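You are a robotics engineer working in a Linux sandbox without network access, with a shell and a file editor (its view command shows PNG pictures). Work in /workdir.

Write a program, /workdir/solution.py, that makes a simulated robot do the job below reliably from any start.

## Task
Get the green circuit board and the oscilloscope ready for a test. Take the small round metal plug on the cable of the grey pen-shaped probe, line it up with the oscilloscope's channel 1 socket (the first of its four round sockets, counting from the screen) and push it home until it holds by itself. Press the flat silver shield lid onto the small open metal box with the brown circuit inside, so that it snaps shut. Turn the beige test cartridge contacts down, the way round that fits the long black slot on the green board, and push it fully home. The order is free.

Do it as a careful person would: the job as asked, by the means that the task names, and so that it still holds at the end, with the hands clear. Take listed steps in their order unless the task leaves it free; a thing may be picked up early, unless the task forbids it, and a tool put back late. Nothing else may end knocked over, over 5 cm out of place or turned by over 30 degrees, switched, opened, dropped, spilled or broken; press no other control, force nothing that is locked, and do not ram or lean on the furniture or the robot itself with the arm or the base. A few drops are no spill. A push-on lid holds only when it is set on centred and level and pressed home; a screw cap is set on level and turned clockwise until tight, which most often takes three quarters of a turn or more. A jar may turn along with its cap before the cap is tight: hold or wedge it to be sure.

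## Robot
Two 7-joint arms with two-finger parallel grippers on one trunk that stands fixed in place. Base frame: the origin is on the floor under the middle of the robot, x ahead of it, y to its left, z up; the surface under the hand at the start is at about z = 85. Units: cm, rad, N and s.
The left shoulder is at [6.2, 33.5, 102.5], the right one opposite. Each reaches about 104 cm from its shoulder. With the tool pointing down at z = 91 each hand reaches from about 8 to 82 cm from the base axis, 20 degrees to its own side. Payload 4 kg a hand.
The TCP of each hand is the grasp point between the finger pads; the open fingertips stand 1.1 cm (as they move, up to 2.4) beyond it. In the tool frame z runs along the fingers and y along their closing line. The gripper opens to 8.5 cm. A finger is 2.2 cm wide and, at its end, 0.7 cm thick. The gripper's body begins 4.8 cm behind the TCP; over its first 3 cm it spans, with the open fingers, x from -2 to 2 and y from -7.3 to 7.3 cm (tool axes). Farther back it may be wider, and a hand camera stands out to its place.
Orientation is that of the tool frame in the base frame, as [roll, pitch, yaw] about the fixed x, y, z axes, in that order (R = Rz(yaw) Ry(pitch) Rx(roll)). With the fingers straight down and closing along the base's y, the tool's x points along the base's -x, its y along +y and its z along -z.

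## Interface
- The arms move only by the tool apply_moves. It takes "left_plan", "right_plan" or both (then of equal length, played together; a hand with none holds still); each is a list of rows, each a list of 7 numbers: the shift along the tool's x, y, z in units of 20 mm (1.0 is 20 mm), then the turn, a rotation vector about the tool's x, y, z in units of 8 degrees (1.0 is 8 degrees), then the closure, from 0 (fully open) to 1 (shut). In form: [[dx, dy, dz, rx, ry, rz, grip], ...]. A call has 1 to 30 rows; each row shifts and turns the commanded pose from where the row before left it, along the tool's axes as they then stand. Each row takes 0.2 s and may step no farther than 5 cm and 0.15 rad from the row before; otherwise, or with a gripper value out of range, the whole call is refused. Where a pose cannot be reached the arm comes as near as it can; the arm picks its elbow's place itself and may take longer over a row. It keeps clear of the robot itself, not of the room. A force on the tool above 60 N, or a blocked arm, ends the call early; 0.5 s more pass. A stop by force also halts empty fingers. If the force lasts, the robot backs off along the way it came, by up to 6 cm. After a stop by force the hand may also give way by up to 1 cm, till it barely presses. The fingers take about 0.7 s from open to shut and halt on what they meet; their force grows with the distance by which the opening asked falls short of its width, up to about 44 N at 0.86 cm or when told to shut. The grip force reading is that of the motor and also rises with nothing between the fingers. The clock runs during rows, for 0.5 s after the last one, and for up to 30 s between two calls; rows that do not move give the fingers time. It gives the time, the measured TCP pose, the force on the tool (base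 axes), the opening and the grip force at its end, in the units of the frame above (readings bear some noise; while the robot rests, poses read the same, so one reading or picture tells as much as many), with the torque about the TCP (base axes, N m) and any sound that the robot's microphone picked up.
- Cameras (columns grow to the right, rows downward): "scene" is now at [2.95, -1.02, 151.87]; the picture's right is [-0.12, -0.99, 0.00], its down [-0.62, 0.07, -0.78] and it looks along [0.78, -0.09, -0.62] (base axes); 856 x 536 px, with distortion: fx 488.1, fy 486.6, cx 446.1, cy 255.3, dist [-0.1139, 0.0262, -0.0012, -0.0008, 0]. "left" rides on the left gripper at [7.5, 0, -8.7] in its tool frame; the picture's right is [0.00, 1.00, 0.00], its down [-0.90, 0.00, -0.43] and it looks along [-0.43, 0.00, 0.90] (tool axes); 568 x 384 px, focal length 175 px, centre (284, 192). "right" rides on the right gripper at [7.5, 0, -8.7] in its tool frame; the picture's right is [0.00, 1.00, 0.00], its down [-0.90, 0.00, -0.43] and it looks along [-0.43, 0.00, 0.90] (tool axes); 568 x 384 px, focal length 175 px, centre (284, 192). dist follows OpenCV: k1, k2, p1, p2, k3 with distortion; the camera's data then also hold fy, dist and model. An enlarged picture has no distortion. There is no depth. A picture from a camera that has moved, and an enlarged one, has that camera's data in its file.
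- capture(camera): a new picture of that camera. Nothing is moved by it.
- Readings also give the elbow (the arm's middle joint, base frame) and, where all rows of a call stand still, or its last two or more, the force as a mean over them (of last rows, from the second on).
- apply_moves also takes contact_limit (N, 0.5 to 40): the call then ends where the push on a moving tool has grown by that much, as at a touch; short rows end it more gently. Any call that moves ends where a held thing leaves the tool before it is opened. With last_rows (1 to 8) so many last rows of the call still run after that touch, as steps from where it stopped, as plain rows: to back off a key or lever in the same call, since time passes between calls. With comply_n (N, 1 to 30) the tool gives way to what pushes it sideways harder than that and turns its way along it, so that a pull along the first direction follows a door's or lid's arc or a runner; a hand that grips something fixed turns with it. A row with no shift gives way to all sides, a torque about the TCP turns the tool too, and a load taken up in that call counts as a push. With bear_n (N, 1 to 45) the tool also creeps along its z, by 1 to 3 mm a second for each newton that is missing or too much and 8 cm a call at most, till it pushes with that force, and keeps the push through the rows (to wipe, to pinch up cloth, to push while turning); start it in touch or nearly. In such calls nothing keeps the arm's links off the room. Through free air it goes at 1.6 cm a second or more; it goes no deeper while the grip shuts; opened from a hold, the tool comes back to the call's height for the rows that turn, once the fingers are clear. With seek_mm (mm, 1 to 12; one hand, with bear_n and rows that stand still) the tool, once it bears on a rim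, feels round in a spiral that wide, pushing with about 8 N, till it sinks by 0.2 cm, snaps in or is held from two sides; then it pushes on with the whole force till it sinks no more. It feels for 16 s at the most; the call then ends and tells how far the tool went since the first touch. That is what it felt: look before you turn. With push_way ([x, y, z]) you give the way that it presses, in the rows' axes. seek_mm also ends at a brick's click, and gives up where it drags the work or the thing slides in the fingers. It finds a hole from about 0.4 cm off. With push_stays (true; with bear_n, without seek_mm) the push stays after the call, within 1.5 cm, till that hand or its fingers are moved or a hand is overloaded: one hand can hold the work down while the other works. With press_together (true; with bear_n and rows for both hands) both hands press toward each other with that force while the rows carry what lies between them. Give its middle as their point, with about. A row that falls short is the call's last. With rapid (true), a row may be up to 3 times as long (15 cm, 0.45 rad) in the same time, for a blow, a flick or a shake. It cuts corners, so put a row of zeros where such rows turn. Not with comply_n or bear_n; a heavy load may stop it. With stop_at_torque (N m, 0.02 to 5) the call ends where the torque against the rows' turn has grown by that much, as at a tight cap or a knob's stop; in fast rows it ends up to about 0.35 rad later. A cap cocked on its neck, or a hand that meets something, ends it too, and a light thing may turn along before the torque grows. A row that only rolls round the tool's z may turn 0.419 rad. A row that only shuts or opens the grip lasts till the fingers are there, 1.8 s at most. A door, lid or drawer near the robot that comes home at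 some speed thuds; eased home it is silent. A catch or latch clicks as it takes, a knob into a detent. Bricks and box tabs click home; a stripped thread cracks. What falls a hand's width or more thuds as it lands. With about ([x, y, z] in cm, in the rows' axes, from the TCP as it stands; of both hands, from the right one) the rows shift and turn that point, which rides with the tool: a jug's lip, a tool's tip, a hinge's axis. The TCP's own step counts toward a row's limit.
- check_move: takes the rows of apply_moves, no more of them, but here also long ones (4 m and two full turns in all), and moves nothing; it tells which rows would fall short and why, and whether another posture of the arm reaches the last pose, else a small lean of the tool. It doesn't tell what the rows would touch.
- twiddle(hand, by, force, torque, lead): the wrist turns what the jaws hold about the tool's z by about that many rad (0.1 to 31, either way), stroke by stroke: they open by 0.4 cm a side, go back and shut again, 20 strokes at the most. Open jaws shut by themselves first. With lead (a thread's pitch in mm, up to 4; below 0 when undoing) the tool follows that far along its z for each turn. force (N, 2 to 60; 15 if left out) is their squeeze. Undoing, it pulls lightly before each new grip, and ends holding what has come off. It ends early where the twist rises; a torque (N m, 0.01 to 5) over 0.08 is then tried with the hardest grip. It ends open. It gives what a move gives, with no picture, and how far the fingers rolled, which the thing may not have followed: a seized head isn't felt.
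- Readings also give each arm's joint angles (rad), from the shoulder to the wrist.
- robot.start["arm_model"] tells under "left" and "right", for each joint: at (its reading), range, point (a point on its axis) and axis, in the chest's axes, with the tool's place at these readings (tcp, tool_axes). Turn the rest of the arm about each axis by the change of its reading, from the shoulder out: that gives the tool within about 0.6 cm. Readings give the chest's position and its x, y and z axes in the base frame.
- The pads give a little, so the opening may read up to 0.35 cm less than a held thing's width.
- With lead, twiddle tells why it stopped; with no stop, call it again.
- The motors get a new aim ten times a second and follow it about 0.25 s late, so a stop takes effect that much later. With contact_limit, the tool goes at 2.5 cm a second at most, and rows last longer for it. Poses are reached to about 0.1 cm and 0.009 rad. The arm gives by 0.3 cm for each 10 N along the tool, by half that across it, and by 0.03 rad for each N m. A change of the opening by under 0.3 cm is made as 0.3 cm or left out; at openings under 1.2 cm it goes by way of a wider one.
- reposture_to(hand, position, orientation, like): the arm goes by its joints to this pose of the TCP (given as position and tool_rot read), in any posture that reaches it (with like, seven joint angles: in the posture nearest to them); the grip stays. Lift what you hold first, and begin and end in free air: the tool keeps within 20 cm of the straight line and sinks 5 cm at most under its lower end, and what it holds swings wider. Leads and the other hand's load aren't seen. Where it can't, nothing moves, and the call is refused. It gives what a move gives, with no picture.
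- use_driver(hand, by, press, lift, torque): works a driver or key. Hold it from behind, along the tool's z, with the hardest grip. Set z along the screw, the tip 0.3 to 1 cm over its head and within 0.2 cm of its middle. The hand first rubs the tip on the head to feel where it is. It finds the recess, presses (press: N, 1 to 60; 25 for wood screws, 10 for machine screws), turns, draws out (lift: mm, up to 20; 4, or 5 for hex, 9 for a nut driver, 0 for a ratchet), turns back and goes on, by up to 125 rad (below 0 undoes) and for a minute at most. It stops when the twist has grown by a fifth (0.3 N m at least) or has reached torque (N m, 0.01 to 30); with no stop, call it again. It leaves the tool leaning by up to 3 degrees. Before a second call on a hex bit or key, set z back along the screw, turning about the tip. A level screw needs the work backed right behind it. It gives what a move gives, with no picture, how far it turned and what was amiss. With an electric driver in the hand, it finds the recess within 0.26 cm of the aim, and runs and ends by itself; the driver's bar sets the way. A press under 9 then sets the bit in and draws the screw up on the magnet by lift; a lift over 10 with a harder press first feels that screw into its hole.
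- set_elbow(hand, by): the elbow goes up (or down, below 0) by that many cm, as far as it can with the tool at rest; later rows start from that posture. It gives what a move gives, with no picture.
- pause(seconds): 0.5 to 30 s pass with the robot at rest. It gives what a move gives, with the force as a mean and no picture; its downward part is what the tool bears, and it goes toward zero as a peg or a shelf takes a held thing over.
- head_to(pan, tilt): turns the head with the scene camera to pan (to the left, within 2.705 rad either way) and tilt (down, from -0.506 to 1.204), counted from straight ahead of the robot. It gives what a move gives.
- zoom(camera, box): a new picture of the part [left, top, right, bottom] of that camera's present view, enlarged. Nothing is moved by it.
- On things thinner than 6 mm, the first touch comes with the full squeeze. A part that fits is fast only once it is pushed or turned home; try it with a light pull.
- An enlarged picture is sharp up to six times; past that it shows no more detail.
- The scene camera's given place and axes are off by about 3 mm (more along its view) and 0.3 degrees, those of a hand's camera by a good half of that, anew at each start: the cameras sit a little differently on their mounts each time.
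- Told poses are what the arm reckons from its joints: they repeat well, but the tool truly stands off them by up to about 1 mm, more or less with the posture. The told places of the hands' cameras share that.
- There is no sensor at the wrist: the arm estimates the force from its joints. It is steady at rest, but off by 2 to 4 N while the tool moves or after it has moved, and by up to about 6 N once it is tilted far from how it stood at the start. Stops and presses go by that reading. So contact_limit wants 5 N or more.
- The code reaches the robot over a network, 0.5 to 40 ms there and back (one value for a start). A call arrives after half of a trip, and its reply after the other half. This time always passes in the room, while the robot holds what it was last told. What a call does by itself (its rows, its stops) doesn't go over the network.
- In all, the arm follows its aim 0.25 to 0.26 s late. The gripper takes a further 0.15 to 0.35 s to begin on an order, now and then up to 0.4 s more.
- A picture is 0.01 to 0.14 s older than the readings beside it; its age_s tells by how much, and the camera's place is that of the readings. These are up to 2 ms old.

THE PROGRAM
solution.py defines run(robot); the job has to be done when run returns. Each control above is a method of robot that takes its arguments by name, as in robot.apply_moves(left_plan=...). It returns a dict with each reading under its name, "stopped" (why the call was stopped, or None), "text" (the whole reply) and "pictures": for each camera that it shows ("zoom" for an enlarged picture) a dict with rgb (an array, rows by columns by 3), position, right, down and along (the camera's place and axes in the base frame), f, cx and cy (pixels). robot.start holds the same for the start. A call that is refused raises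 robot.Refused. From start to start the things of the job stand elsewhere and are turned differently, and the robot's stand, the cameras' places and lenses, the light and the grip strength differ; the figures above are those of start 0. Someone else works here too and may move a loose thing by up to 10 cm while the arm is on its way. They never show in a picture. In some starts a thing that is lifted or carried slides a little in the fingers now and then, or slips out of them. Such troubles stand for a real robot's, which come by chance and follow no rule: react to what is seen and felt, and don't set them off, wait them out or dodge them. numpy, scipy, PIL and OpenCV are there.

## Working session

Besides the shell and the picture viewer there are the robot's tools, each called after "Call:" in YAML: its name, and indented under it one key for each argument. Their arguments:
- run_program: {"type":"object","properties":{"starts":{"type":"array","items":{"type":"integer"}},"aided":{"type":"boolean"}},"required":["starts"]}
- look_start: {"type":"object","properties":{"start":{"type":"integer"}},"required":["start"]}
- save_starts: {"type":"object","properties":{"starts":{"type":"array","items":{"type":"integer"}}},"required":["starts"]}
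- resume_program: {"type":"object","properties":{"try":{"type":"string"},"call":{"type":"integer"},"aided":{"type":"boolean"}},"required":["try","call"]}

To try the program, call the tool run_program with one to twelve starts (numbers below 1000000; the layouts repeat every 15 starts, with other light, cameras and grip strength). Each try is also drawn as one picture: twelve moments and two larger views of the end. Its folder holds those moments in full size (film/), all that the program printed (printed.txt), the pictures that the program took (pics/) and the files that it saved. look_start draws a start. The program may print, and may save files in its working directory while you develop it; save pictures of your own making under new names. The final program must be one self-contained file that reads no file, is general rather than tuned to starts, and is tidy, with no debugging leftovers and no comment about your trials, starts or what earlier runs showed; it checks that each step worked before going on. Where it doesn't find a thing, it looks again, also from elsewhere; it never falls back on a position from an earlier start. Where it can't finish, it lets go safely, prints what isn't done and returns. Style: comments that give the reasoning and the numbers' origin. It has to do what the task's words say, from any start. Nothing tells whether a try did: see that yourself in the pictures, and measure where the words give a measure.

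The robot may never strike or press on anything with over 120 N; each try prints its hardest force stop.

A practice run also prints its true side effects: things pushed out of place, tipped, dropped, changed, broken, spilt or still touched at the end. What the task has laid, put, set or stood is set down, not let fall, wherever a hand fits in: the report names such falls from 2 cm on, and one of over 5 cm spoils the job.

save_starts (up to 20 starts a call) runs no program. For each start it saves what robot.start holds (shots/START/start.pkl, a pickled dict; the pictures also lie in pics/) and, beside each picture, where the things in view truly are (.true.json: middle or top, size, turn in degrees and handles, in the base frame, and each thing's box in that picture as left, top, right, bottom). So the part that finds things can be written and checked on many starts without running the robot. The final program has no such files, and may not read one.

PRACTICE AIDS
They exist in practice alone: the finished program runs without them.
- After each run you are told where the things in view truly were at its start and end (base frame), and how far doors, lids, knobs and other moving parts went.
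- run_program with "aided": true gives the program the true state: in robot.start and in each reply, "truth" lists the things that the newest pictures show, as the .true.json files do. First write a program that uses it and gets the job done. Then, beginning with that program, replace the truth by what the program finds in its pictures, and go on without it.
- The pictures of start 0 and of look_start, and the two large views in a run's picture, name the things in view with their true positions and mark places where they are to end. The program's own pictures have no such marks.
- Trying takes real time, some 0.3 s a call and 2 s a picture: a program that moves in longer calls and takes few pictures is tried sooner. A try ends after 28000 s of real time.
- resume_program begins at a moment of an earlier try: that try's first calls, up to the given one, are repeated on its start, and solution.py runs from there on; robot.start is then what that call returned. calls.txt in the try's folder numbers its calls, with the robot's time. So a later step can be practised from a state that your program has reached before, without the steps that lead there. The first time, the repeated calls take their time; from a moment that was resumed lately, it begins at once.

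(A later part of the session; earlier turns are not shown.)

Call:
run_program:
  starts: [30,31,34,38,40,43]

```text
start 30: the program ran to its end; ended at 211 s after 154 calls; force stops 0; side effects: none; picture: runs/021_start30/film.png
truly, at the start (base frame, cm): probe plug middle [71.3, -54.0, 85.7], turned -90.0 degrees; oscilloscope middle [96.7, 7.8, 94.3], turned -90.0 degrees; modulator box middle [64.5, 37.0, 86.4], turned -173.0 degrees; circuit board middle [57.8, 4.2, 86.3], turned -84.0 degrees; scrap tin middle [48.5, -14.0, 87.0], turned -90.0 degrees
truly, at the end (base frame, cm): probe plug middle [88.7, 5.9, 88.3], turned -91.0 degrees; oscilloscope middle [96.8, 7.8, 94.3], turned -90.0 degrees; modulator box middle [64.5, 37.0, 86.4], turned -173.0 degrees; circuit board middle [57.9, 4.2, 86.3], turned -84.0 degrees; frequency button middle [91.1, 22.0, 98.4], slid to -0.0 (shut 0.0, open 0.2); peak volts button middle [91.1, 22.0, 96.4], slid to -0.0 (shut 0.0, open 0.2); trace up button middle [91.1, 22.0, 94.4], slid to -0.0 (shut 0.0, open 0.2); auto button middle [91.2, -2.3, 99.2], slid to -0.0 (shut 0.0, open 0.2); volts knob middle [90.6, 1.1, 94.0], turned to 0.0 degrees (shut 0.0, open 270.0); trace down button middle [91.1, 22.0, 92.4], slid to -0.0 (shut 0.0, open 0.2); run stop button middle [91.3, -5.7, 99.2], slid to -0.0 (shut 0.0, open 0.2); timebase knob middle [90.7, -2.7, 94.0], turned to 0.0 degrees (shut 0.0, open 270.0); oscilloscope power button middle [91.2, 20.6, 88.0], slid to -0.0 (shut 0.0, open 0.2); test cartridge middle [51.4, 2.8, 89.9], turned -85.0 degrees; trigger level knob middle [90.7, -6.2, 94.0], turned to 135.0 degrees (shut 0.0, open 270.0); spent carbon filter middle [95.3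, 34.2, 102.4], turned -90.0 degrees
truly, parts that move: output button slides from 0 (shut) to 2 (open) mm: -0 at the start, -0 to -0 on the way, -0 at the end; channel switch slides from 0 (shut) to 4 (open) mm: -0 at the start, -0 to -0 on the way, 0 at the end; voltage dial turns from 0 (shut) to 270 (open) degrees: 0 at the start, 0 to 0 on the way, 0 at the end; extractor switch turns from 0 (shut) to 24 (open) degrees: -0 at the start, -0 to -0 on the way, -0 at the end; board power switch slides from 0 (shut) to 5 (open) mm: 0 at the start, 0 to 0 on the way, 0 at the end; reset button slides from 0 (shut) to 2 (open) mm: -0 at the start, -0 to -0 on the way, -0 at the end; auto button slides from 0 (shut) to 2 (open) mm: -0 at the start, -0 to -0 on the way, -0 at the end; temperature dial turns from 0 (shut) to 270 (open) degrees: 0 at the start, 0 to 0 on the way, 0 at the end
210.7 #154 All three steps are done.

start 31: the program ran to its end; ended at 239 s after 159 calls; force stops 0; side effects: none; picture: runs/021_start31/film.png
truly, at the start (base frame, cm): probe plug middle [71.3, -54.0, 85.7], turned -90.0 degrees; oscilloscope middle [96.7, 7.8, 94.3], turned -90.0 degrees; modulator box middle [52.3, 31.7, 86.4], turned 60.0 degrees; circuit board middle [66.7, 5.6, 86.3], turned -90.0 degrees; scrap tin middle [48.5, -14.0, 87.0], turned -90.0 degrees; reset button middle [56.5, -1.7, 86.7], slid to -0.0 (shut 0.0, open 0.2); board power switch middle [56.6, 13.3, 87.3], slid to 0.0 (shut 0.0, open 0.5)
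truly, at the end (base frame, cm): probe plug middle [88.7, 5.9, 88.4], turned -91.0 degrees; oscilloscope middle [96.7, 7.8, 94.3], turned -90.0 degrees; modulator box middle [52.3, 31.7, 86.4], turned 60.0 degrees; circuit board middle [66.7, 5.6, 86.3], turned -90.0 degrees; frequency button middle [91.1, 22.0, 98.4], slid to -0.0 (shut 0.0, open 0.2); peak volts button middle [91.1, 22.0, 96.4], slid to -0.0 (shut 0.0, open 0.2); trace up button middle [91.1, 22.0, 94.4], slid to -0.0 (shut 0.0, open 0.2); test cartridge middle [60.2, 4.8, 89.9], turned -90.0 degrees; auto button middle [91.2, -2.3, 99.2], slid to -0.0 (shut 0.0, open 0.2); volts knob middle [90.6, 1.1, 94.0], turned to -0.0 degrees (shut 0.0, open 270.0); trace down button middle [91.1, 22.0, 92.4], slid to -0.0 (shut 0.0, open 0.2); run stop button middle [91.2, -5.7, 99.2], slid to -0.0 (shut 0.0, open 0.2); timebase knob middle [90.6, -2.7, 94.0], turned to -0.0 degrees (shut 0.0, open 270.0); oscilloscope power button middle [91.1, 20.6, 88.0], slid to -0.0 (shut 0.0, open 0.2); wire middle [72.0, 19.6, 85.4]; wire middle [71.4, 19.7, 85.4]
truly, parts that move: reset button slides from 0 (shut) to 2 (open) mm: -0 at the start, -0 to -0 on the way, -0 at the end; board power switch slides from 0 (shut) to 5 (open) mm: 0 at the start, 0 to 0 on the way, 0 at the end; channel switch slides from 0 (shut) to 4 (open) mm: 0 at the start, 0 to 0 on the way, 0 at the end; output button slides from 0 (shut) to 2 (open) mm: -0 at the start, -0 to -0 on the way, -0 at the end; oscilloscope power button slides from 0 (shut) to 2 (open) mm: -0 at the start, -0 to -0 on the way, -0 at the end; voltage dial turns from 0 (shut) to 270 (open) degrees: 0 at the start, 0 to 0 on the way, 0 at the end; extractor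 switch turns from 0 (shut) to 24 (open) degrees: -0 at the start, -0 to -0 on the way, -0 at the end; power supply switch turns from 0 (shut) to 24 (open) degrees: -0 at the start, -0 to -0 on the way, -0 at the end
238.9 #159 All three steps are done.

start 34: the program ran to its end; ended at 364 s after 247 calls; force stops 0; side effects: power inlet was pushed out of place; test card is still touched; picture: runs/021_start34/film.png
truly, at the start (base frame, cm): probe plug middle [71.3, -54.0, 85.7], turned -90.0 degrees; oscilloscope middle [96.7, 7.8, 94.3], turned -90.0 degrees; modulator box middle [47.4, 6.1, 86.4], turned 178.0 degrees; circuit board middle [75.7, 7.9, 86.3], turned 6.0 degrees; scrap tin middle [48.5, -14.0, 87.0], turned -90.0 degrees; power connector middle [54.7, 14.6, 86.2], turned -161.0 degrees
truly, at the end (base frame, cm): probe plug middle [71.3, -54.0, 85.7], turned -90.0 degrees; oscilloscope middle [96.7, 7.8, 94.3], turned -90.0 degrees; modulator box middle [47.3, 6.1, 86.4], turned 178.0 degrees; circuit board middle [75.4, 8.3, 86.3], turned 4.0 degrees; test cartridge middle [75.3, 1.8, 94.2], turned 4.0 degrees; board power switch middle [68.4, -2.3, 87.3], slid to 0.0 (shut 0.0, open 0.5); reset button middle [83.4, -1.4, 86.7], slid to -0.0 (shut 0.0, open 0.2); volts knob middle [90.5, 1.1, 94.0], turned to 0.0 degrees (shut 0.0, open 270.0); timebase knob middle [90.5, -2.7, 94.0], turned to 0.0 degrees (shut 0.0, open 270.0); trigger level knob middle [90.5, -6.2, 94.0], turned to 135.0 degrees (shut 0.0, open 270.0); run stop button middle [91.1, -5.7, 99.2], slid to -0.0 (shut 0.0, open 0.2); clear tip cover middle [83.8, -11.4, 85.8], turned -90.0 degrees; wire middle [61.1, 10.6, 85.4]; wire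 middle [61.0, 11.4, 85.6]; wire middle [60.2, 10.3, 85.5]; wire middle [61.3, 12.1, 85.5]
truly, parts that move: frequency button slides from 0 (shut) to 2 (open) mm: -0 at the start, -0 to -0 on the way, -0 at the end; output button slides from 0 (shut) to 2 (open) mm: -0 at the start, -0 to -0 on the way, -0 at the end; extractor switch turns from 0 (shut) to 24 (open) degrees: -0 at the start, -0 to -0 on the way, -0 at the end; oscilloscope power button slides from 0 (shut) to 2 (open) mm: -0 at the start, -0 to -0 on the way, -0 at the end; channel switch slides from 0 (shut) to 4 (open) mm: -0 at the start, -0 to -0 on the way, 0 at the end; voltage dial turns from 0 (shut) to 270 (open) degrees: 0 at the start, 0 to 0 on the way, 0 at the end; power supply switch turns from 0 (shut) to 24 (open) degrees: -0 at the start, -0 to -0 on the way, -0 at the end; volts knob turns from 0 (shut) to 270 (open) degrees: 0 at the start, 0 to 0 on the way, 0 at the end
162.6 #109 Trouble: the cartridge did not snap home.
197.2 #141 Trouble: the cartridge did not snap home.
302.7 #210 Trouble: the cartridge did not snap home.
354.1 #236 Trouble: the cartridge did not snap home.
361.6 #245 Trouble: the right hand cannot reach [77.  2. 91.].
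Traceback (most recent call last):
  File "solution.py", line 1133, in run
    try: _run(robot)
         ~~~~^^^^^^^
  File "solution.py", line 1031, in run
    undone = [name for name, step in steps.items() if not job.attempt(step)]
                                                          ~~~~~~~~~~~^^^^^^
  File "solution.py", line 1019, in attempt
    self.lay_back(hand)
    ~~~~~~~~~~~~~^^^^^^
  File "solution.py", line 820, in lay_back
    self.travel(hand, shift(0, 0, 3) @ hand.taken)
    ~~~~~~~~~~~^^^^^^^^^^^^^^^^^^^^^^^^^^^^^^^^^^^
  File "solution.py", line 676, in travel
    self.go(hand, self.raised(hand, pose, height))
    ~~~~~~~^^^^^^^^^^^^^^^^^^^^^^^^^^^^^^^^^^^^^^^
  File "solution.py", line 657, in go
    raise Trouble(f"the {hand.name} hand cannot reach {place(goal).round()}")
<run_path>.Trouble: the right hand cannot reach [75.  2. 97.]

start 38: the program ran to its end; ended at 213 s after 155 calls; force stops 0; side effects: none; picture: runs/021_start38/film.png
truly, at the start (base frame, cm): probe plug middle [71.3, -64.0, 85.7], turned -90.0 degrees; oscilloscope middle [96.6, -2.2, 94.3], turned -90.0 degrees; modulator box middle [47.7, 23.2, 86.4], turned 67.0 degrees; circuit board middle [66.7, -4.4, 86.3], turned -90.0 degrees; scrap tin middle [48.5, -24.0, 87.0], turned -90.0 degrees
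truly, at the end (base frame, cm): probe plug middle [88.7, -4.1, 88.3], turned -90.0 degrees; oscilloscope middle [96.7, -2.2, 94.3], turned -90.0 degrees; modulator box middle [47.8, 23.2, 86.4], turned 67.0 degrees; circuit board middle [66.8, -4.4, 86.3], turned -90.0 degrees; frequency button middle [91.1, 12.0, 98.4], slid to -0.0 (shut 0.0, open 0.2); peak volts button middle [91.1, 12.0, 96.4], slid to -0.0 (shut 0.0, open 0.2); trace up button middle [91.1, 12.0, 94.4], slid to -0.0 (shut 0.0, open 0.2); auto button middle [91.2, -12.3, 99.2], slid to -0.0 (shut 0.0, open 0.2); test cartridge middle [60.2, -5.2, 89.9], turned -90.0 degrees; volts knob middle [90.6, -8.9, 94.0], turned to 0.0 degrees (shut 0.0, open 270.0); trace down button middle [91.1, 12.0, 92.4], slid to -0.0 (shut 0.0, open 0.2); run stop button middle [91.2, -15.7, 99.2], slid to -0.0 (shut 0.0, open 0.2); timebase knob middle [90.6, -12.7, 94.0], turned to 0.0 degrees (shut 0.0, open 270.0); oscilloscope power button middle [91.1, 10.6, 88.0], slid to -0.0 (shut 0.0, open 0.2); trigger level knob middle [90.6, -16.2, 94.0], turned to 135.0 degrees (shut 0.0, open 270.0); wire middle [72.0, 9.5, 85.4]
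truly, parts that move: channel switch slides from 0 (shut) to 4 (open) mm: 0 at the start, 0 to 0 on the way, 0 at the end; voltage dial turns from 0 (shut) to 270 (open) degrees: 0 at the start, 0 to 0 on the way, 0 at the end; extractor switch turns from 0 (shut) to 24 (open) degrees: -0 at the start, -0 to -0 on the way, -0 at the end; output button slides from 0 (shut) to 2 (open) mm: -0 at the start, -0 to -0 on the way, -0 at the end; volts knob turns from 0 (shut) to 270 (open) degrees: 0 at the start, 0 to 0 on the way, 0 at the end; reset button slides from 0 (shut) to 2 (open) mm: -0 at the start, -0 to -0 on the way, -0 at the end; board power switch slides from 0 (shut) to 5 (open) mm: 0 at the start, 0 to 0 on the way, 0 at the end; auto button slides from 0 (shut) to 2 (open) mm: -0 at the start, -0 to -0 on the way, -0 at the end
213.4 #155 All three steps are done.

start 40: the program ran to its end; ended at 216 s after 158 calls; force stops 0; side effects: none; picture: runs/021_start40/film.png
truly, at the start (base frame, cm): probe plug middle [71.3, -49.0, 85.7], turned -90.0 degrees; oscilloscope middle [96.7, 12.8, 94.3], turned -90.0 degrees; modulator box middle [63.7, 36.0, 86.4], turned 104.0 degrees; circuit board middle [66.7, 10.6, 86.3], turned -90.0 degrees; scrap tin middle [48.5, -9.0, 87.0], turned -90.0 degrees
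truly, at the end (base frame, cm): probe plug middle [88.7, 10.9, 88.3], turned -90.0 degrees; oscilloscope middle [96.8, 12.8, 94.3], turned -89.0 degrees; modulator box middle [63.8, 36.0, 86.4], turned 104.0 degrees; circuit board middle [66.7, 10.6, 86.3], turned -90.0 degrees; frequency button middle [91.1, 27.0, 98.4], slid to -0.0 (shut 0.0, open 0.2); peak volts button middle [91.1, 27.0, 96.4], slid to -0.0 (shut 0.0, open 0.2); test cartridge middle [60.2, 9.8, 89.9], turned -90.0 degrees; trace up button middle [91.1, 27.0, 94.4], slid to -0.0 (shut 0.0, open 0.2); auto button middle [91.3, 2.7, 99.2], slid to -0.0 (shut 0.0, open 0.2); volts knob middle [90.7, 6.1, 94.0], turned to 0.0 degrees (shut 0.0, open 270.0); run stop button middle [91.4, -0.7, 99.2], slid to -0.0 (shut 0.0, open 0.2); timebase knob middle [90.8, 2.3, 94.0], turned to 0.0 degrees (shut 0.0, open 270.0); board power switch middle [56.7, 18.3, 87.3], slid to 0.0 (shut 0.0, open 0.5); wire middle [72.0, 24.5, 85.4]; wire middle [71.4, 24.7, 85.4]; wire middle [71.6, 24.9, 85.4]
truly, parts that move: output button slides from 0 (shut) to 2 (open) mm: -0 at the start, -0 to -0 on the way, -0 at the end; channel switch slides from 0 (shut) to 4 (open) mm: 0 at the start, 0 to 0 on the way, 0 at the end; board power switch slides from 0 (shut) to 5 (open) mm: 0 at the start, 0 to 0 on the way, 0 at the end; voltage dial turns from 0 (shut) to 270 (open) degrees: 0 at the start, 0 to 0 on the way, 0 at the end; extractor switch turns from 0 (shut) to 24 (open) degrees: -0 at the start, -0 to -0 on the way, -0 at the end; timebase knob turns from 0 (shut) to 270 (open) degrees: 0 at the start, 0 to 0 on the way, 0 at the end; reset button slides from 0 (shut) to 2 (open) mm: -0 at the start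, -0 to -0 on the way, -0 at the end; auto button slides from 0 (shut) to 2 (open) mm: -0 at the start, -0 to -0 on the way, -0 at the end
215.8 #158 All three steps are done.

start 43: the program ran to its end; ended at 218 s after 155 calls; force stops 0; side effects: none; picture: runs/021_start43/film.png
truly, at the start (base frame, cm): probe plug middle [71.3, -54.0, 85.7], turned -90.0 degrees; oscilloscope middle [96.7, 7.8, 94.3], turned -90.0 degrees; modulator box middle [59.2, 32.5, 86.4], turned -175.0 degrees; circuit board middle [71.4, 6.0, 86.3], turned 2.0 degrees; scrap tin middle [48.5, -14.0, 87.0], turned -90.0 degrees; power connector middle [51.0, 14.4, 86.2], turned -166.0 degrees; pulled capacitor middle [57.1, 17.3, 85.5], turned 129.0 degrees; wire middle [56.2, 10.2, 85.4]; wire middle [56.9, 10.5, 85.4]; wire middle [57.3, 10.9, 85.4]; wire middle [57.2, 10.3, 85.4]
truly, at the end (base frame, cm): probe plug middle [88.7, 5.8, 88.3], turned -90.0 degrees; oscilloscope middle [96.8, 7.8, 94.3], turned -89.0 degrees; modulator box middle [59.3, 32.5, 86.4], turned -175.0 degrees; circuit board middle [71.4, 6.0, 86.3], turned 1.0 degrees; frequency button middle [91.1, 22.0, 98.4], slid to -0.0 (shut 0.0, open 0.2); test cartridge middle [72.3, -0.5, 89.9], turned 2.0 degrees; peak volts button middle [91.1, 22.0, 96.4], slid to -0.0 (shut 0.0, open 0.2); trace up button middle [91.1, 22.0, 94.4], slid to -0.0 (shut 0.0, open 0.2); auto button middle [91.4, -2.3, 99.2], slid to -0.0 (shut 0.0, open 0.2); volts knob middle [90.8, 1.1, 94.0], turned to -0.0 degrees (shut 0.0, open 270.0); trace down button middle [91.1, 22.0, 92.4], slid to -0.0 (shut 0.0, open 0.2); run stop button middle [91.4, -5.7, 99.2], slid to -0.0 (shut 0.0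, open 0.2); board power switch middle [64.0, -4.3, 87.3], slid to -0.0 (shut 0.0, open 0.5); timebase knob middle [90.8, -2.7, 94.0], turned to -0.0 degrees (shut 0.0, open 270.0); oscilloscope power button middle [91.1, 20.6, 88.0], slid to -0.0 (shut 0.0, open 0.2); trigger level knob middle [90.8, -6.2, 94.0], turned to 135.0 degrees (shut 0.0, open 270.0)
truly, parts that move: output button slides from 0 (shut) to 2 (open) mm: -0 at the start, -0 to -0 on the way, -0 at the end; extractor switch turns from 0 (shut) to 24 (open) degrees: -0 at the start, -0 to -0 on the way, -0 at the end; oscilloscope power button slides from 0 (shut) to 2 (open) mm: -0 at the start, -0 to -0 on the way, -0 at the end; channel switch slides from 0 (shut) to 4 (open) mm: 0 at the start, 0 to 0 on the way, 0 at the end; voltage dial turns from 0 (shut) to 270 (open) degrees: 0 at the start, 0 to 0 on the way, 0 at the end; volts knob turns from 0 (shut) to 270 (open) degrees: 0 at the start, 0 to 0 on the way, -0 at the end; timebase knob turns from 0 (shut) to 270 (open) degrees: 0 at the start, 0 to 0 on the way, -0 at the end; auto button slides from 0 (shut) to 2 (open) mm: -0 at the start, -0 to -0 on the way, -0 at the end
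217.7 #155 All three steps are done.
```

```bash
cd /workdir; cp dev/p3_job.py dev/p3_job_v3.py; cat runs/021_start34/log.txt | cut -c1-200 | head -110
```

```text
  5.8 camera left [-0.1  -0.01  0.01] match 1.00
 13.9 camera right [ 0.22 -0.01 -0.2 ] match 1.00
 25.4 locate lid head [72.1 37.4 90. ] 0.98
 31.5 locate lid v3 [72.5 37.6 90. ] 1.00
 31.5 measure lid v4 [72.44 37.59 85.47 90.33] match [1.   0.82]
 33.1 measure lid v5 [72.48 37.61 85.57 90.29] match [1.   0.84]
 38.5   call 28 STOP stopped in row 10 (left hand): the force on the tool changed by as much as was asked; the  []
 41.6 seize lid call 30 opening 7.35 grip 28.9 F [-1.6 -1.1 -0.3] tcp z 86.80 in tool [-0.04  0.05  1.23]
 43.8 grip left lid v6 [-0.03 -0.   -0.  ] [-0.07 -0.05 -0.06] match 1.00 4 open 7.35
 43.8 locate box head [47.   6.4 -2. ] 0.83
 49.3 locate box v7 [47.5  6.5 -2. ] 0.85
 49.3 measure box v8 [47.49  6.45 87.4  -2.08] match [0.91]
 51.4 grip left lid v9 [-0.02 -0.01  0.02] [ 0.12 -0.23  0.04] match 0.78 4 open 7.35
 55.1 lined up lid call 41 [ 0.02  0.02  0.22  0.11  0.15 -0.31] twist -59 strain 0.34 lean 0 q7 51
 56.4    push d 0.10 [ 0.03  0.02 -0.1   0.11  0.15 -0.31] F [ 0.  -1.2  0.3] left F 
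 57.8    push d 0.21 [ 0.05 -0.03 -0.21  0.22 -0.02 -0.31] F [-0.7 -0.6  5.8] left F 
 59.1   call 44   ['heard: snap']
 59.1    push d 0.32 [ 0.07 -0.   -0.32  0.11 -0.15 -0.31] F [-1.6  0.  11.1] left F 
 60.2    push d 0.32 [ 0.05  0.01 -0.32  0.11 -0.02 -0.31] F [ 1.7 -2.6  2.9] left F 
 63.0 DONE lid call 48 by sight moved [-0.04 -0.02  0.01  0.09  0.17  0.03] match 0.88 at [47.5   6.44 87.55]
 63.8 locate cartridge head [87.5 48.9  0. ] 0.91
 71.5 locate cartridge v11 [87.7 49.1  0. ] 0.93
 71.5 measure cartridge v12 [87.75 49.12 85.92  0.23] match [0.94]
 73.1 measure cartridge v13 [87.77 49.07 85.88  0.21] match [0.97]
 78.5   call 59 STOP stopped in row 10 (left hand): the force on the tool changed by as much as was asked; the  []
 81.2 seize cartridge call 61 opening 7.2 grip 29.6 F [ 0.5 -0.4  3.1] tcp z 87.27 in tool [-0.44  0.06  1.37]
 83.6 grip left cartridge v14 [ 0.06 -0.   -0.02] [ 0.04  0.32 -0.05] match 0.92 4 open 7.2
 83.6 locate slot head [76.6  1.5 94. ] 0.88
 96.6 grip left cartridge v15 [-0. -0.  0.] [ 0.03  0.23 -0.01] match 0.89 4 open 7.2
 99.8 grip left cartridge v16 [-0.01 -0.    0.01] [-0.05 -0.18  0.  ] match 0.90 4 open 7.2
104.9 seize cartridge call 75 opening 1.41 grip 29.7 F [1.1 0.9 2.9] tcp z 93.88 in tool [0.68 0.08 1.5 ]
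107.8 grip right cartridge v17 [-0.08 -0.02 -0.05] [ 0.04  0.33 -0.05] match 0.94 4 open 1.41
121.4 locate slot v18 [77.1  1.4 96. ] 0.89
121.4 measure slot v19 None match [0.57]
122.7 locate slot v20 [77.1  1.5 96. ] 0.87
122.7 measure slot v21 [77.02  1.47 86.98 95.17] match [0.64]
124.4 grip right cartridge v22 [-0.    0.02 -0.02] [-0.08  0.08 -0.03] match 0.81 4 open 1.41
128.3 lined up cartridge call 92 [ 0.24  0.1  -0.05  0.01 -0.04 -0.05] twist 159 strain 0.91 lean 23 q7 156
129.6    push d -0.12 [ 0.12  0.08 -0.01  0.01 -0.04 -0.05] F [-1.  -0.2  4.6] left F 
131.0    push d -0.12 [ 0.12  0.07 -0.02  0.03 -0.09  0.01] F [-1.9 -0.7  8.5] left F 
132.3    push d -0.12 [ 0.12  0.06 -0.02  0.03 -0.09  0.01] F [-2.7 -1.1 12.4] left F 
133.6    push d -0.11 [ 0.11  0.04 -0.03  0.03 -0.09  0.24] F [-4.  -1.7 16.4] left F 
134.7    push d -0.10 [ 0.1   0.01 -0.02  0.09 -0.09  0.41] F [-5.6 -2.4 19.1] left F 
135.6    push d -0.10 [ 0.1  -0.01 -0.03  0.09 -0.09  0.53] F [-6.2 -2.7 20.1] left F 
136.5    push d -0.09 [ 0.09 -0.05 -0.05  0.09 -0.09  0.64] F [-7.2 -3.1 21.9] left F 
136.5 grip right cartridge v23 [-0.01 -0.   -0.03] [ 0.14  1.03 -0.04] match 0.75 4 open 1.41
136.5 SEEK cartridge
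138.2    push d -0.13 [ 0.13 -0.02 -0.05  0.   -0.06 -0.39] F [-3.4 -0.9 13. ] left F 
139.3    push d -0.14 [ 0.14 -0.02 -0.05  0.06 -0.06 -0.56] F [-1.1  0.1  8.1] left F 
140.2    push d -0.15 [ 0.15 -0.02 -0.05  0.12 -0.06 -0.73] F [-0.1  0.6  5.4] left F 
157.1    sought d 0.28 [-0.28  0.04 -0.14  0.8  -0.05 -2.16]
158.2    push d 0.27 [-0.27 -0.11 -0.1   0.49  0.16 -2.16] F [-4.7  0.5  5. ] left F 
159.1    push d 0.27 [-0.27 -0.12 -0.1   0.43  0.16 -2.16] F [-3.2  1.2  3.5] left F 
160.3    push d -0.28 [ 0.28 -0.37  0.02 -0.06  0.1  -1.82] F [-0.8  0.6 -0.1] left F 
161.5    push d -0.72 [ 0.72 -0.35  0.06 -0.13 -0.01 -1.82] F [-2.3 -0.8  2.7] left F 
162.6    push d -1.22 [ 1.22 -0.37  0.03 -0.13 -0.01 -1.82] F [-1.4  0.3  2.3] left F 
162.6 #109 Trouble: the cartridge did not snap home.
164.9 locate slot v24 [77.32  1.37 96.  ] 0.88
164.9 measure slot v25 None match [0.59]
166.2 locate slot v26 [77.32  1.37 96.  ] 0.88
166.2 measure slot v27 [77.01  1.45 87.55 94.98] match [0.66]
167.7 grip right cartridge v28 [-0.01  0.01 -0.02] [-0.14  0.48  0.03] match 0.84 4 open 1.41
171.6 lined up cartridge call 121 [ 0.32 -0.02  0.02 -0.19 -0.3   0.11] twist 158 strain 0.91 lean 24 q7 154
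172.9    push d 0.16 [-0.16 -0.03  0.02 -0.19 -0.3   0.11] F [ 0.5 -0.6  2.2] left F 
174.2    push d 0.41 [-0.41 -0.06  0.01 -0.19 -0.3   0.11] F [ 1.2 -0.2  3.1] left F 
175.5    push d 0.41 [-0.41 -0.06  0.   -0.11 -0.35  0.23] F [ 0.4 -0.7  7.2] left F 
176.8    push d 0.41 [-0.41 -0.07  0.   -0.11 -0.35  0.23] F [-0.6 -1.3 11. ] left F 
178.1    push d 0.44 [-0.44 -0.11 -0.02 -0.06 -0.45  0.34] F [-0.7 -1.4 13.5] left F 
179.4    push d 0.60 [-0.6  -0.3  -0.01 -0.07 -0.56  0.63] F [ 0.5 -1.6 14.6] left F 
180.6    push d 0.75 [-0.75 -0.48 -0.01 -0.12 -0.55  0.92] F [ 2.3 -1.7 16.5] left F 
181.7    push d 0.86 [-0.86 -0.57 -0.   -0.07 -0.66  1.15] F [ 4.  -1.1 17.2] left F 
182.8    push d 0.93 [-0.93 -0.65 -0.01 -0.14 -0.76  1.43] F [ 4.7 -0.9 19. ] left F 
183.7    push d 1.01 [-1.01 -0.7  -0.03 -0.14 -0.76  1.43] F [ 5.1 -0.9 19.5] left F 
184.6    push d 1.16 [-1.16 -0.82 -0.01 -0.17 -0.81  1.66] F [ 7.8  0.5 19.3] left F 
185.5    push d 1.27 [-1.27 -0.89 -0.03 -0.18 -0.91  1.72] F [ 8.1  0.5 19.8] left F 
185.5 SLID right cartridge v29 [-0.18 -0.   -1.02] [ 0.   -0.06  0.1 ] match 0.48 46 open 1.41
190.7    push d 0.37 [-0.37 -0.43  0.01 -0.28 -0.69  1.38] F [ 6.3  1.  13.9] left F 
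191.8    push d 0.35 [-0.35 -0.23  0.   -0.22 -0.59  0.97] F [5.2 1.5 9.4] left F 
192.8    push d 0.29 [-0.29  0.02  0.   -0.21 -0.49  0.57] F [3.7 0.9 6.8] left F 
193.9    push d 0.26 [-0.26  0.2  -0.01 -0.18 -0.44  0.23] F [-0.1  0.1  2.9] left F 
195.0    push d -0.26 [ 0.26  0.22  0.   -0.23 -0.34  0.17] F [ 1.4 -1.2  1.1] left F 
196.1    push d -0.75 [ 0.75  0.25  0.01 -0.23 -0.34  0.17] F [ 0.7 -1.2  1.4] left F 
197.2    push d -1.25 [ 1.25  0.23 -0.02 -0.23 -0.34  0.28] F [-1.2  0.   1.2] left F 
197.2 #141 Trouble: the cartridge did not snap home.
199.4 locate slot v30 [77.21  1.35 96.  ] 0.89
199.4 measure slot v31 None match [0.45]
200.8 locate slot v32 [77.11  1.35 96.  ] 0.87
200.8 measure slot v33 None match [0.66]
220.6 locate slot head [74.7  1.3 94. ] 0.78
233.5 locate slot v34 [77.3  1.4 94. ] 0.86
234.9 locate slot v35 [77.2  1.3 96. ] 0.89
234.9 measure slot v36 None match [0.61]
254.5 locate slot head [76.7  1.4 94. ] 0.88
267.5 locate slot v37 [77.1  1.3 96. ] 0.87
267.5 measure slot v38 [77.21  1.47 87.29 94.79] match [0.7]
269.0 SLID right cartridge v39 [-0.72 -0.   -0.68] [0.01 0.72 0.01] match 0.56 46 open 1.41
277.8 lined up cartridge call 191 [ 0.89 -0.12 -0.04  0.01 -0.06  0.2 ] twist 159 strain 0.91 lean 25 q7 152
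279.1    push d -0.88 [ 0.88 -0.15 -0.06  0.03 -0.13  0.25] F [-0.7 -0.4  3.5] left F 
280.4    push d -0.79 [ 0.79 -0.23 -0.05 -0.03 -0.23  0.6 ] F [ 0.8 -0.3  5.6] left F 
281.7    push d -0.63 [ 0.63 -0.35 -0.04 -0.08 -0.12  0.89] F [ 1.6 -0.7  7.9] left F 
283.0    push d -0.61 [ 0.61 -0.37 -0.05 -0.03 -0.23  1.29] F [ 1.2 -1.3 11.2] left F 
284.3    push d -0.60 [ 0.6  -0.39 -0.06 -0.09 -0.23  1.57] F [-1.1 -2.5 14.9] left F 
285.4    push d -0.59 [ 0.59 -0.41 -0.06 -0.09 -0.23  1.74] F [-2.3 -3.2 17.7] left F 
286.6    push d -0.54 [ 0.54 -0.51 -0.06 -0.09 -0.23  1.86] F [-2.3 -3.4 20. ] left F 
287.5    push d -0.51 [ 0.51 -0.62 -0.07 -0.07 -0.38  2.09] F [-1.3 -2.6 20.5] left F 
288.4    push d -0.48 [ 0.48 -0.67 -0.08 -0.04 -0.33  2.26] F [-1.7 -3.2 21.7] left F 
288.4 grip right cartridge v40 [0.04 0.01 0.18] [ 0.03  0.14 -0.07] match 0.56 46 open 1.41
294.0    push d -0.30 [ 0.31 -0.73 -0.1   0.01 -0.27  2.12] F [ 2.6 -0.6 12.8] left F 
295.1    push d -0.30 [ 0.31 -0.71 -0.11 -0.01 -0.22  2.01] F [4.2 0.3 7.8] left F 
296.0    push d -0.30 [ 0.31 -0.7  -0.1  -0.01 -0.22  1.95] F [5.5 1.  4.9] left F 
```

View /workdir/runs/021_start43/film.png

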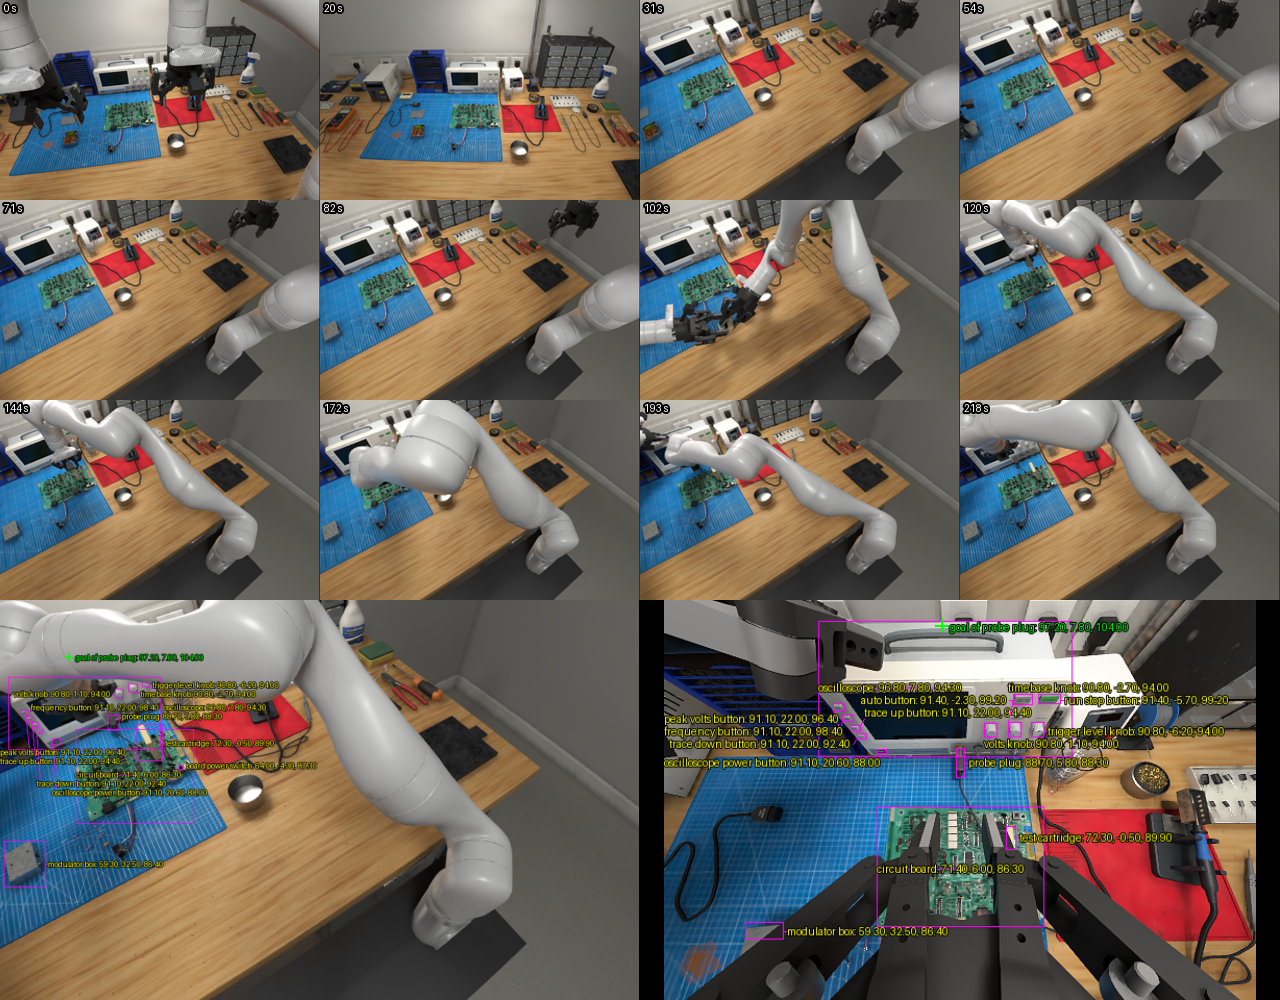

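```bash
cd /workdir && cat dev/sv.py; cd runs/021_start34; python3 /workdir/dev/sv.py 3 560 v_18* v_19* v_21* v_22* v_27* v_29* ../021_start43/v_19* ../021_start31/v_19*; cd ..; grep -h -E "measure slot|lined up (cart|plug)|DONE|SEEK|sought|SLID" 021_start{30,31,38,40,43}/log.txt | cut -c1-170
```

```text
# show saved dev views with their best fit drawn: sv.py cols width files...
import sys
exec(open('/workdir/dev/lab.py').read())
PARTS={p.name:p for p in (LID,BOX,CARTRIDGE,SLOT,SOCKET,PLUG)}
def ld(f):
    d=pickle.load(open(f,'rb')); v=View(d,d['pose']); v.d=d; v.tcp=d['tcp']; return v
if __name__=='__main__':
    out=[]
    for f in sys.argv[3:]:
        v=ld(f); name=os.path.basename(f)[2:-4]; part=[p for n,p in PARTS.items() if n in name][0]
        if v.d['fits']:
            g,p,q=max(v.d['fits'],key=lambda f:f[2]); out.append((f.split('/')[-2]+' '+name+' %.2f'%q,draw(v,part.edges,p,2)))
        else: out.append((f.split('/')[-2]+' '+name,v.rgb))
    mont(out,int(sys.argv[1]),int(sys.argv[2]))
 64.1 DONE lid call 50 by sight moved [ 0.01 -0.03  0.04 -0.22  0.16  0.04] match 1.00 at [64.5  37.42 87.56]
119.0 measure slot v19 [51.39  2.75 87.13  4.62] match [1.]
124.4 lined up cartridge call 90 [ 0.27  0.05 -0.04 -0.45 -0.24 -0.33] twist 55 strain 0.53 lean 1 q7 63
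136.7 DONE cartridge call 101 by sight moved [ 0.05  0.02 -0.05  0.48  0.05 -1.98] match 0.78 at [51.48  2.8  90.63]
189.1 lined up plug call 135 [-0.26  0.06 -0.01 -0.06 -0.13  0.11] twist -27 strain 0.84 lean 48 q7 124
200.4 DONE plug call 147 by sight moved [-0.05  0.01  0.14 -0.62 -4.78 -0.16] match 0.97 at [87.98  5.89 88.3 ]
 67.0 DONE lid call 50 by sight moved [ 0.01 -0.02  0.   -0.39 -0.03 -0.04] match 1.00 at [52.59 31.54 87.58]
125.9 measure slot v20 [60.15  4.83 87.21 -0.85] match [1.]
131.6 lined up cartridge call 93 [ 0.23  0.02  0.01 -0.03 -0.   -0.01] twist 54 strain 0.86 lean 0 q7 59
147.5 DONE cartridge call 106 by sight moved [-0.06  0.   -0.01  0.44 -0.26 -0.55] match 0.81 at [60.19  4.82 90.61]
200.3 lined up plug call 140 [-0.25  0.05 -0.01  0.13 -0.11  0.12] twist -27 strain 0.78 lean 52 q7 117
202.5 SEEK plug
221.0    sought d 0.56 [ 0.55  0.    0.02 -0.29  2.6  -0.94]
227.8 DONE plug call 152 by sight moved [-0.02  0.01 -0.01 -0.41 -4.76 -0.28] match 0.94 at [87.91  5.9  88.33]
 62.4 DONE lid call 48 by sight moved [-0.01 -0.01 -0.01  0.04  0.06 -0.03] match 1.00 at [47.98 23.12 87.56]
117.7 measure slot v19 [60.24 -5.18 87.13 -1.12] match [1.]
123.2 lined up cartridge call 89 [ 0.3   0.05 -0.03  0.05 -0.04  0.06] twist 61 strain 0.66 lean 1 q7 67
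137.3 DONE cartridge call 102 by sight moved [ 0.04  0.05 -0.02  0.35  0.19  0.03] match 0.83 at [60.26 -5.1  90.57]
191.3 lined up plug call 136 [-0.29 -0.01  0.   -0.07 -0.12 -0.33] twist -21 strain 0.78 lean 39 q7 -6
202.4 DONE plug call 148 by sight moved [ 0.01 -0.    0.05 -0.13  0.32  0.21] match 0.91 at [88.   -4.17 88.18]
 65.4 DONE lid call 52 by sight moved [ 0.03 -0.01 -0.02  0.03 -0.03 -0.01] match 1.00 at [64.01 36.08 87.58]
120.5 measure slot v20 [60.11  9.88 87.22 -0.76] match [1.]
126.4 lined up cartridge call 93 [ 0.3  -0.04 -0.06 -0.32 -0.26  0.16] twist 50 strain 0.94 lean 4 q7 56
139.6 DONE cartridge call 105 by sight moved [ 0.02 -0.03 -0.02  0.6  -0.03 -0.26] match 0.86 at [60.15  9.9  90.68]
193.0 lined up plug call 139 [-0.31 -0.02 -0.05  0.11  0.12  0.22] twist -29 strain 0.84 lean 57 q7 112
204.4 DONE plug call 151 by sight moved [ 0.04 -0.01 -0.1  -0.2  -1.51  0.22] match 0.91 at [87.94 10.97 88.2 ]
 61.8 DONE lid call 48 by sight moved [ 0.01 -0.    0.02  0.32  0.22 -0.05] match 1.00 at [59.15 32.8  87.53]
 95.0 SLID left cartridge v15 [-0.38 -0.    0.19] [-0.03 -0.04  0.14] match 0.89 4 open 7.21
119.7 measure slot v19 [72.23 -0.52 87.29 90.61] match [0.64]
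125.0 lined up cartridge call 89 [0.31 0.01 0.01 0.08 0.02 0.01] twist 154 strain 0.92 lean 13 q7 154
140.5 DONE cartridge call 102 by sight moved [ 0.02  0.02  0.02 -0.16  0.14 -0.89] match 0.95 at [72.34 -0.51 90.64]
191.1 SLID right plug v29 [-0.12  0.01  0.19] [-0.09  3.45  0.08] match 1.00 4 open 1.49
194.9 lined up plug call 136 [-0.32 -0.01  0.04 -0.31  0.01 -0.23] twist -27 strain 0.92 lean 44 q7 132
206.6 DONE plug call 148 by sight moved [-0.02  0.02  0.05 -0.12  0.55  0.15] match 1.00 at [87.94  5.88 88.23]Traceback (most recent call last):
  File "/workdir/dev/sv.py", line 13, in <module>
    else: out.append((f.split('/')[-2]+' '+name,v.rgb))
                      ~~~~~~~~~~~~^^^^
IndexError: list index out of range
```

View /workdir/view/m.png

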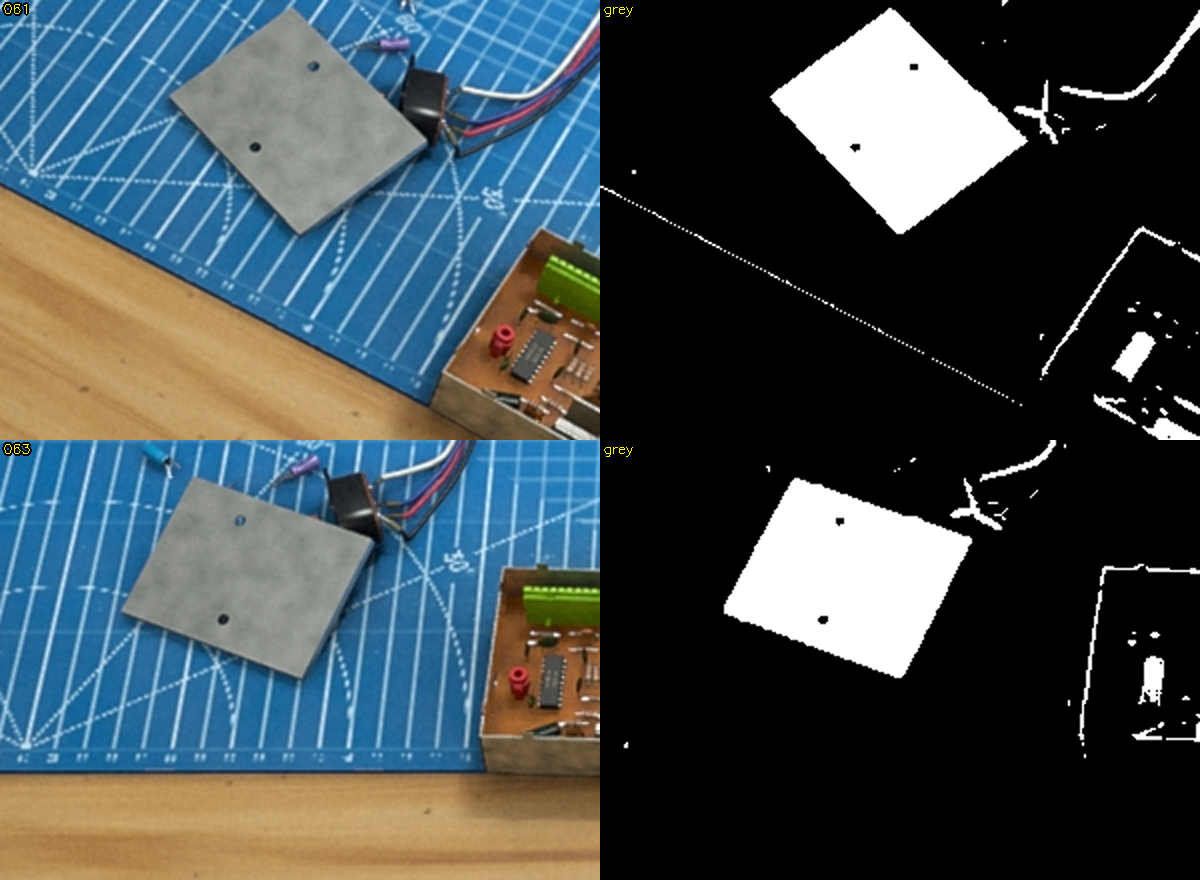

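```bash
cd /workdir/runs; R=021_start34; python3 /workdir/dev/sv.py 3 560 $R/v_18* $R/v_19* $R/v_21* $R/v_22* $R/v_27* $R/v_29* 021_start43/v_19* 021_start31/v_20* 021_start31/v_21*
```

```text
(no output)
```

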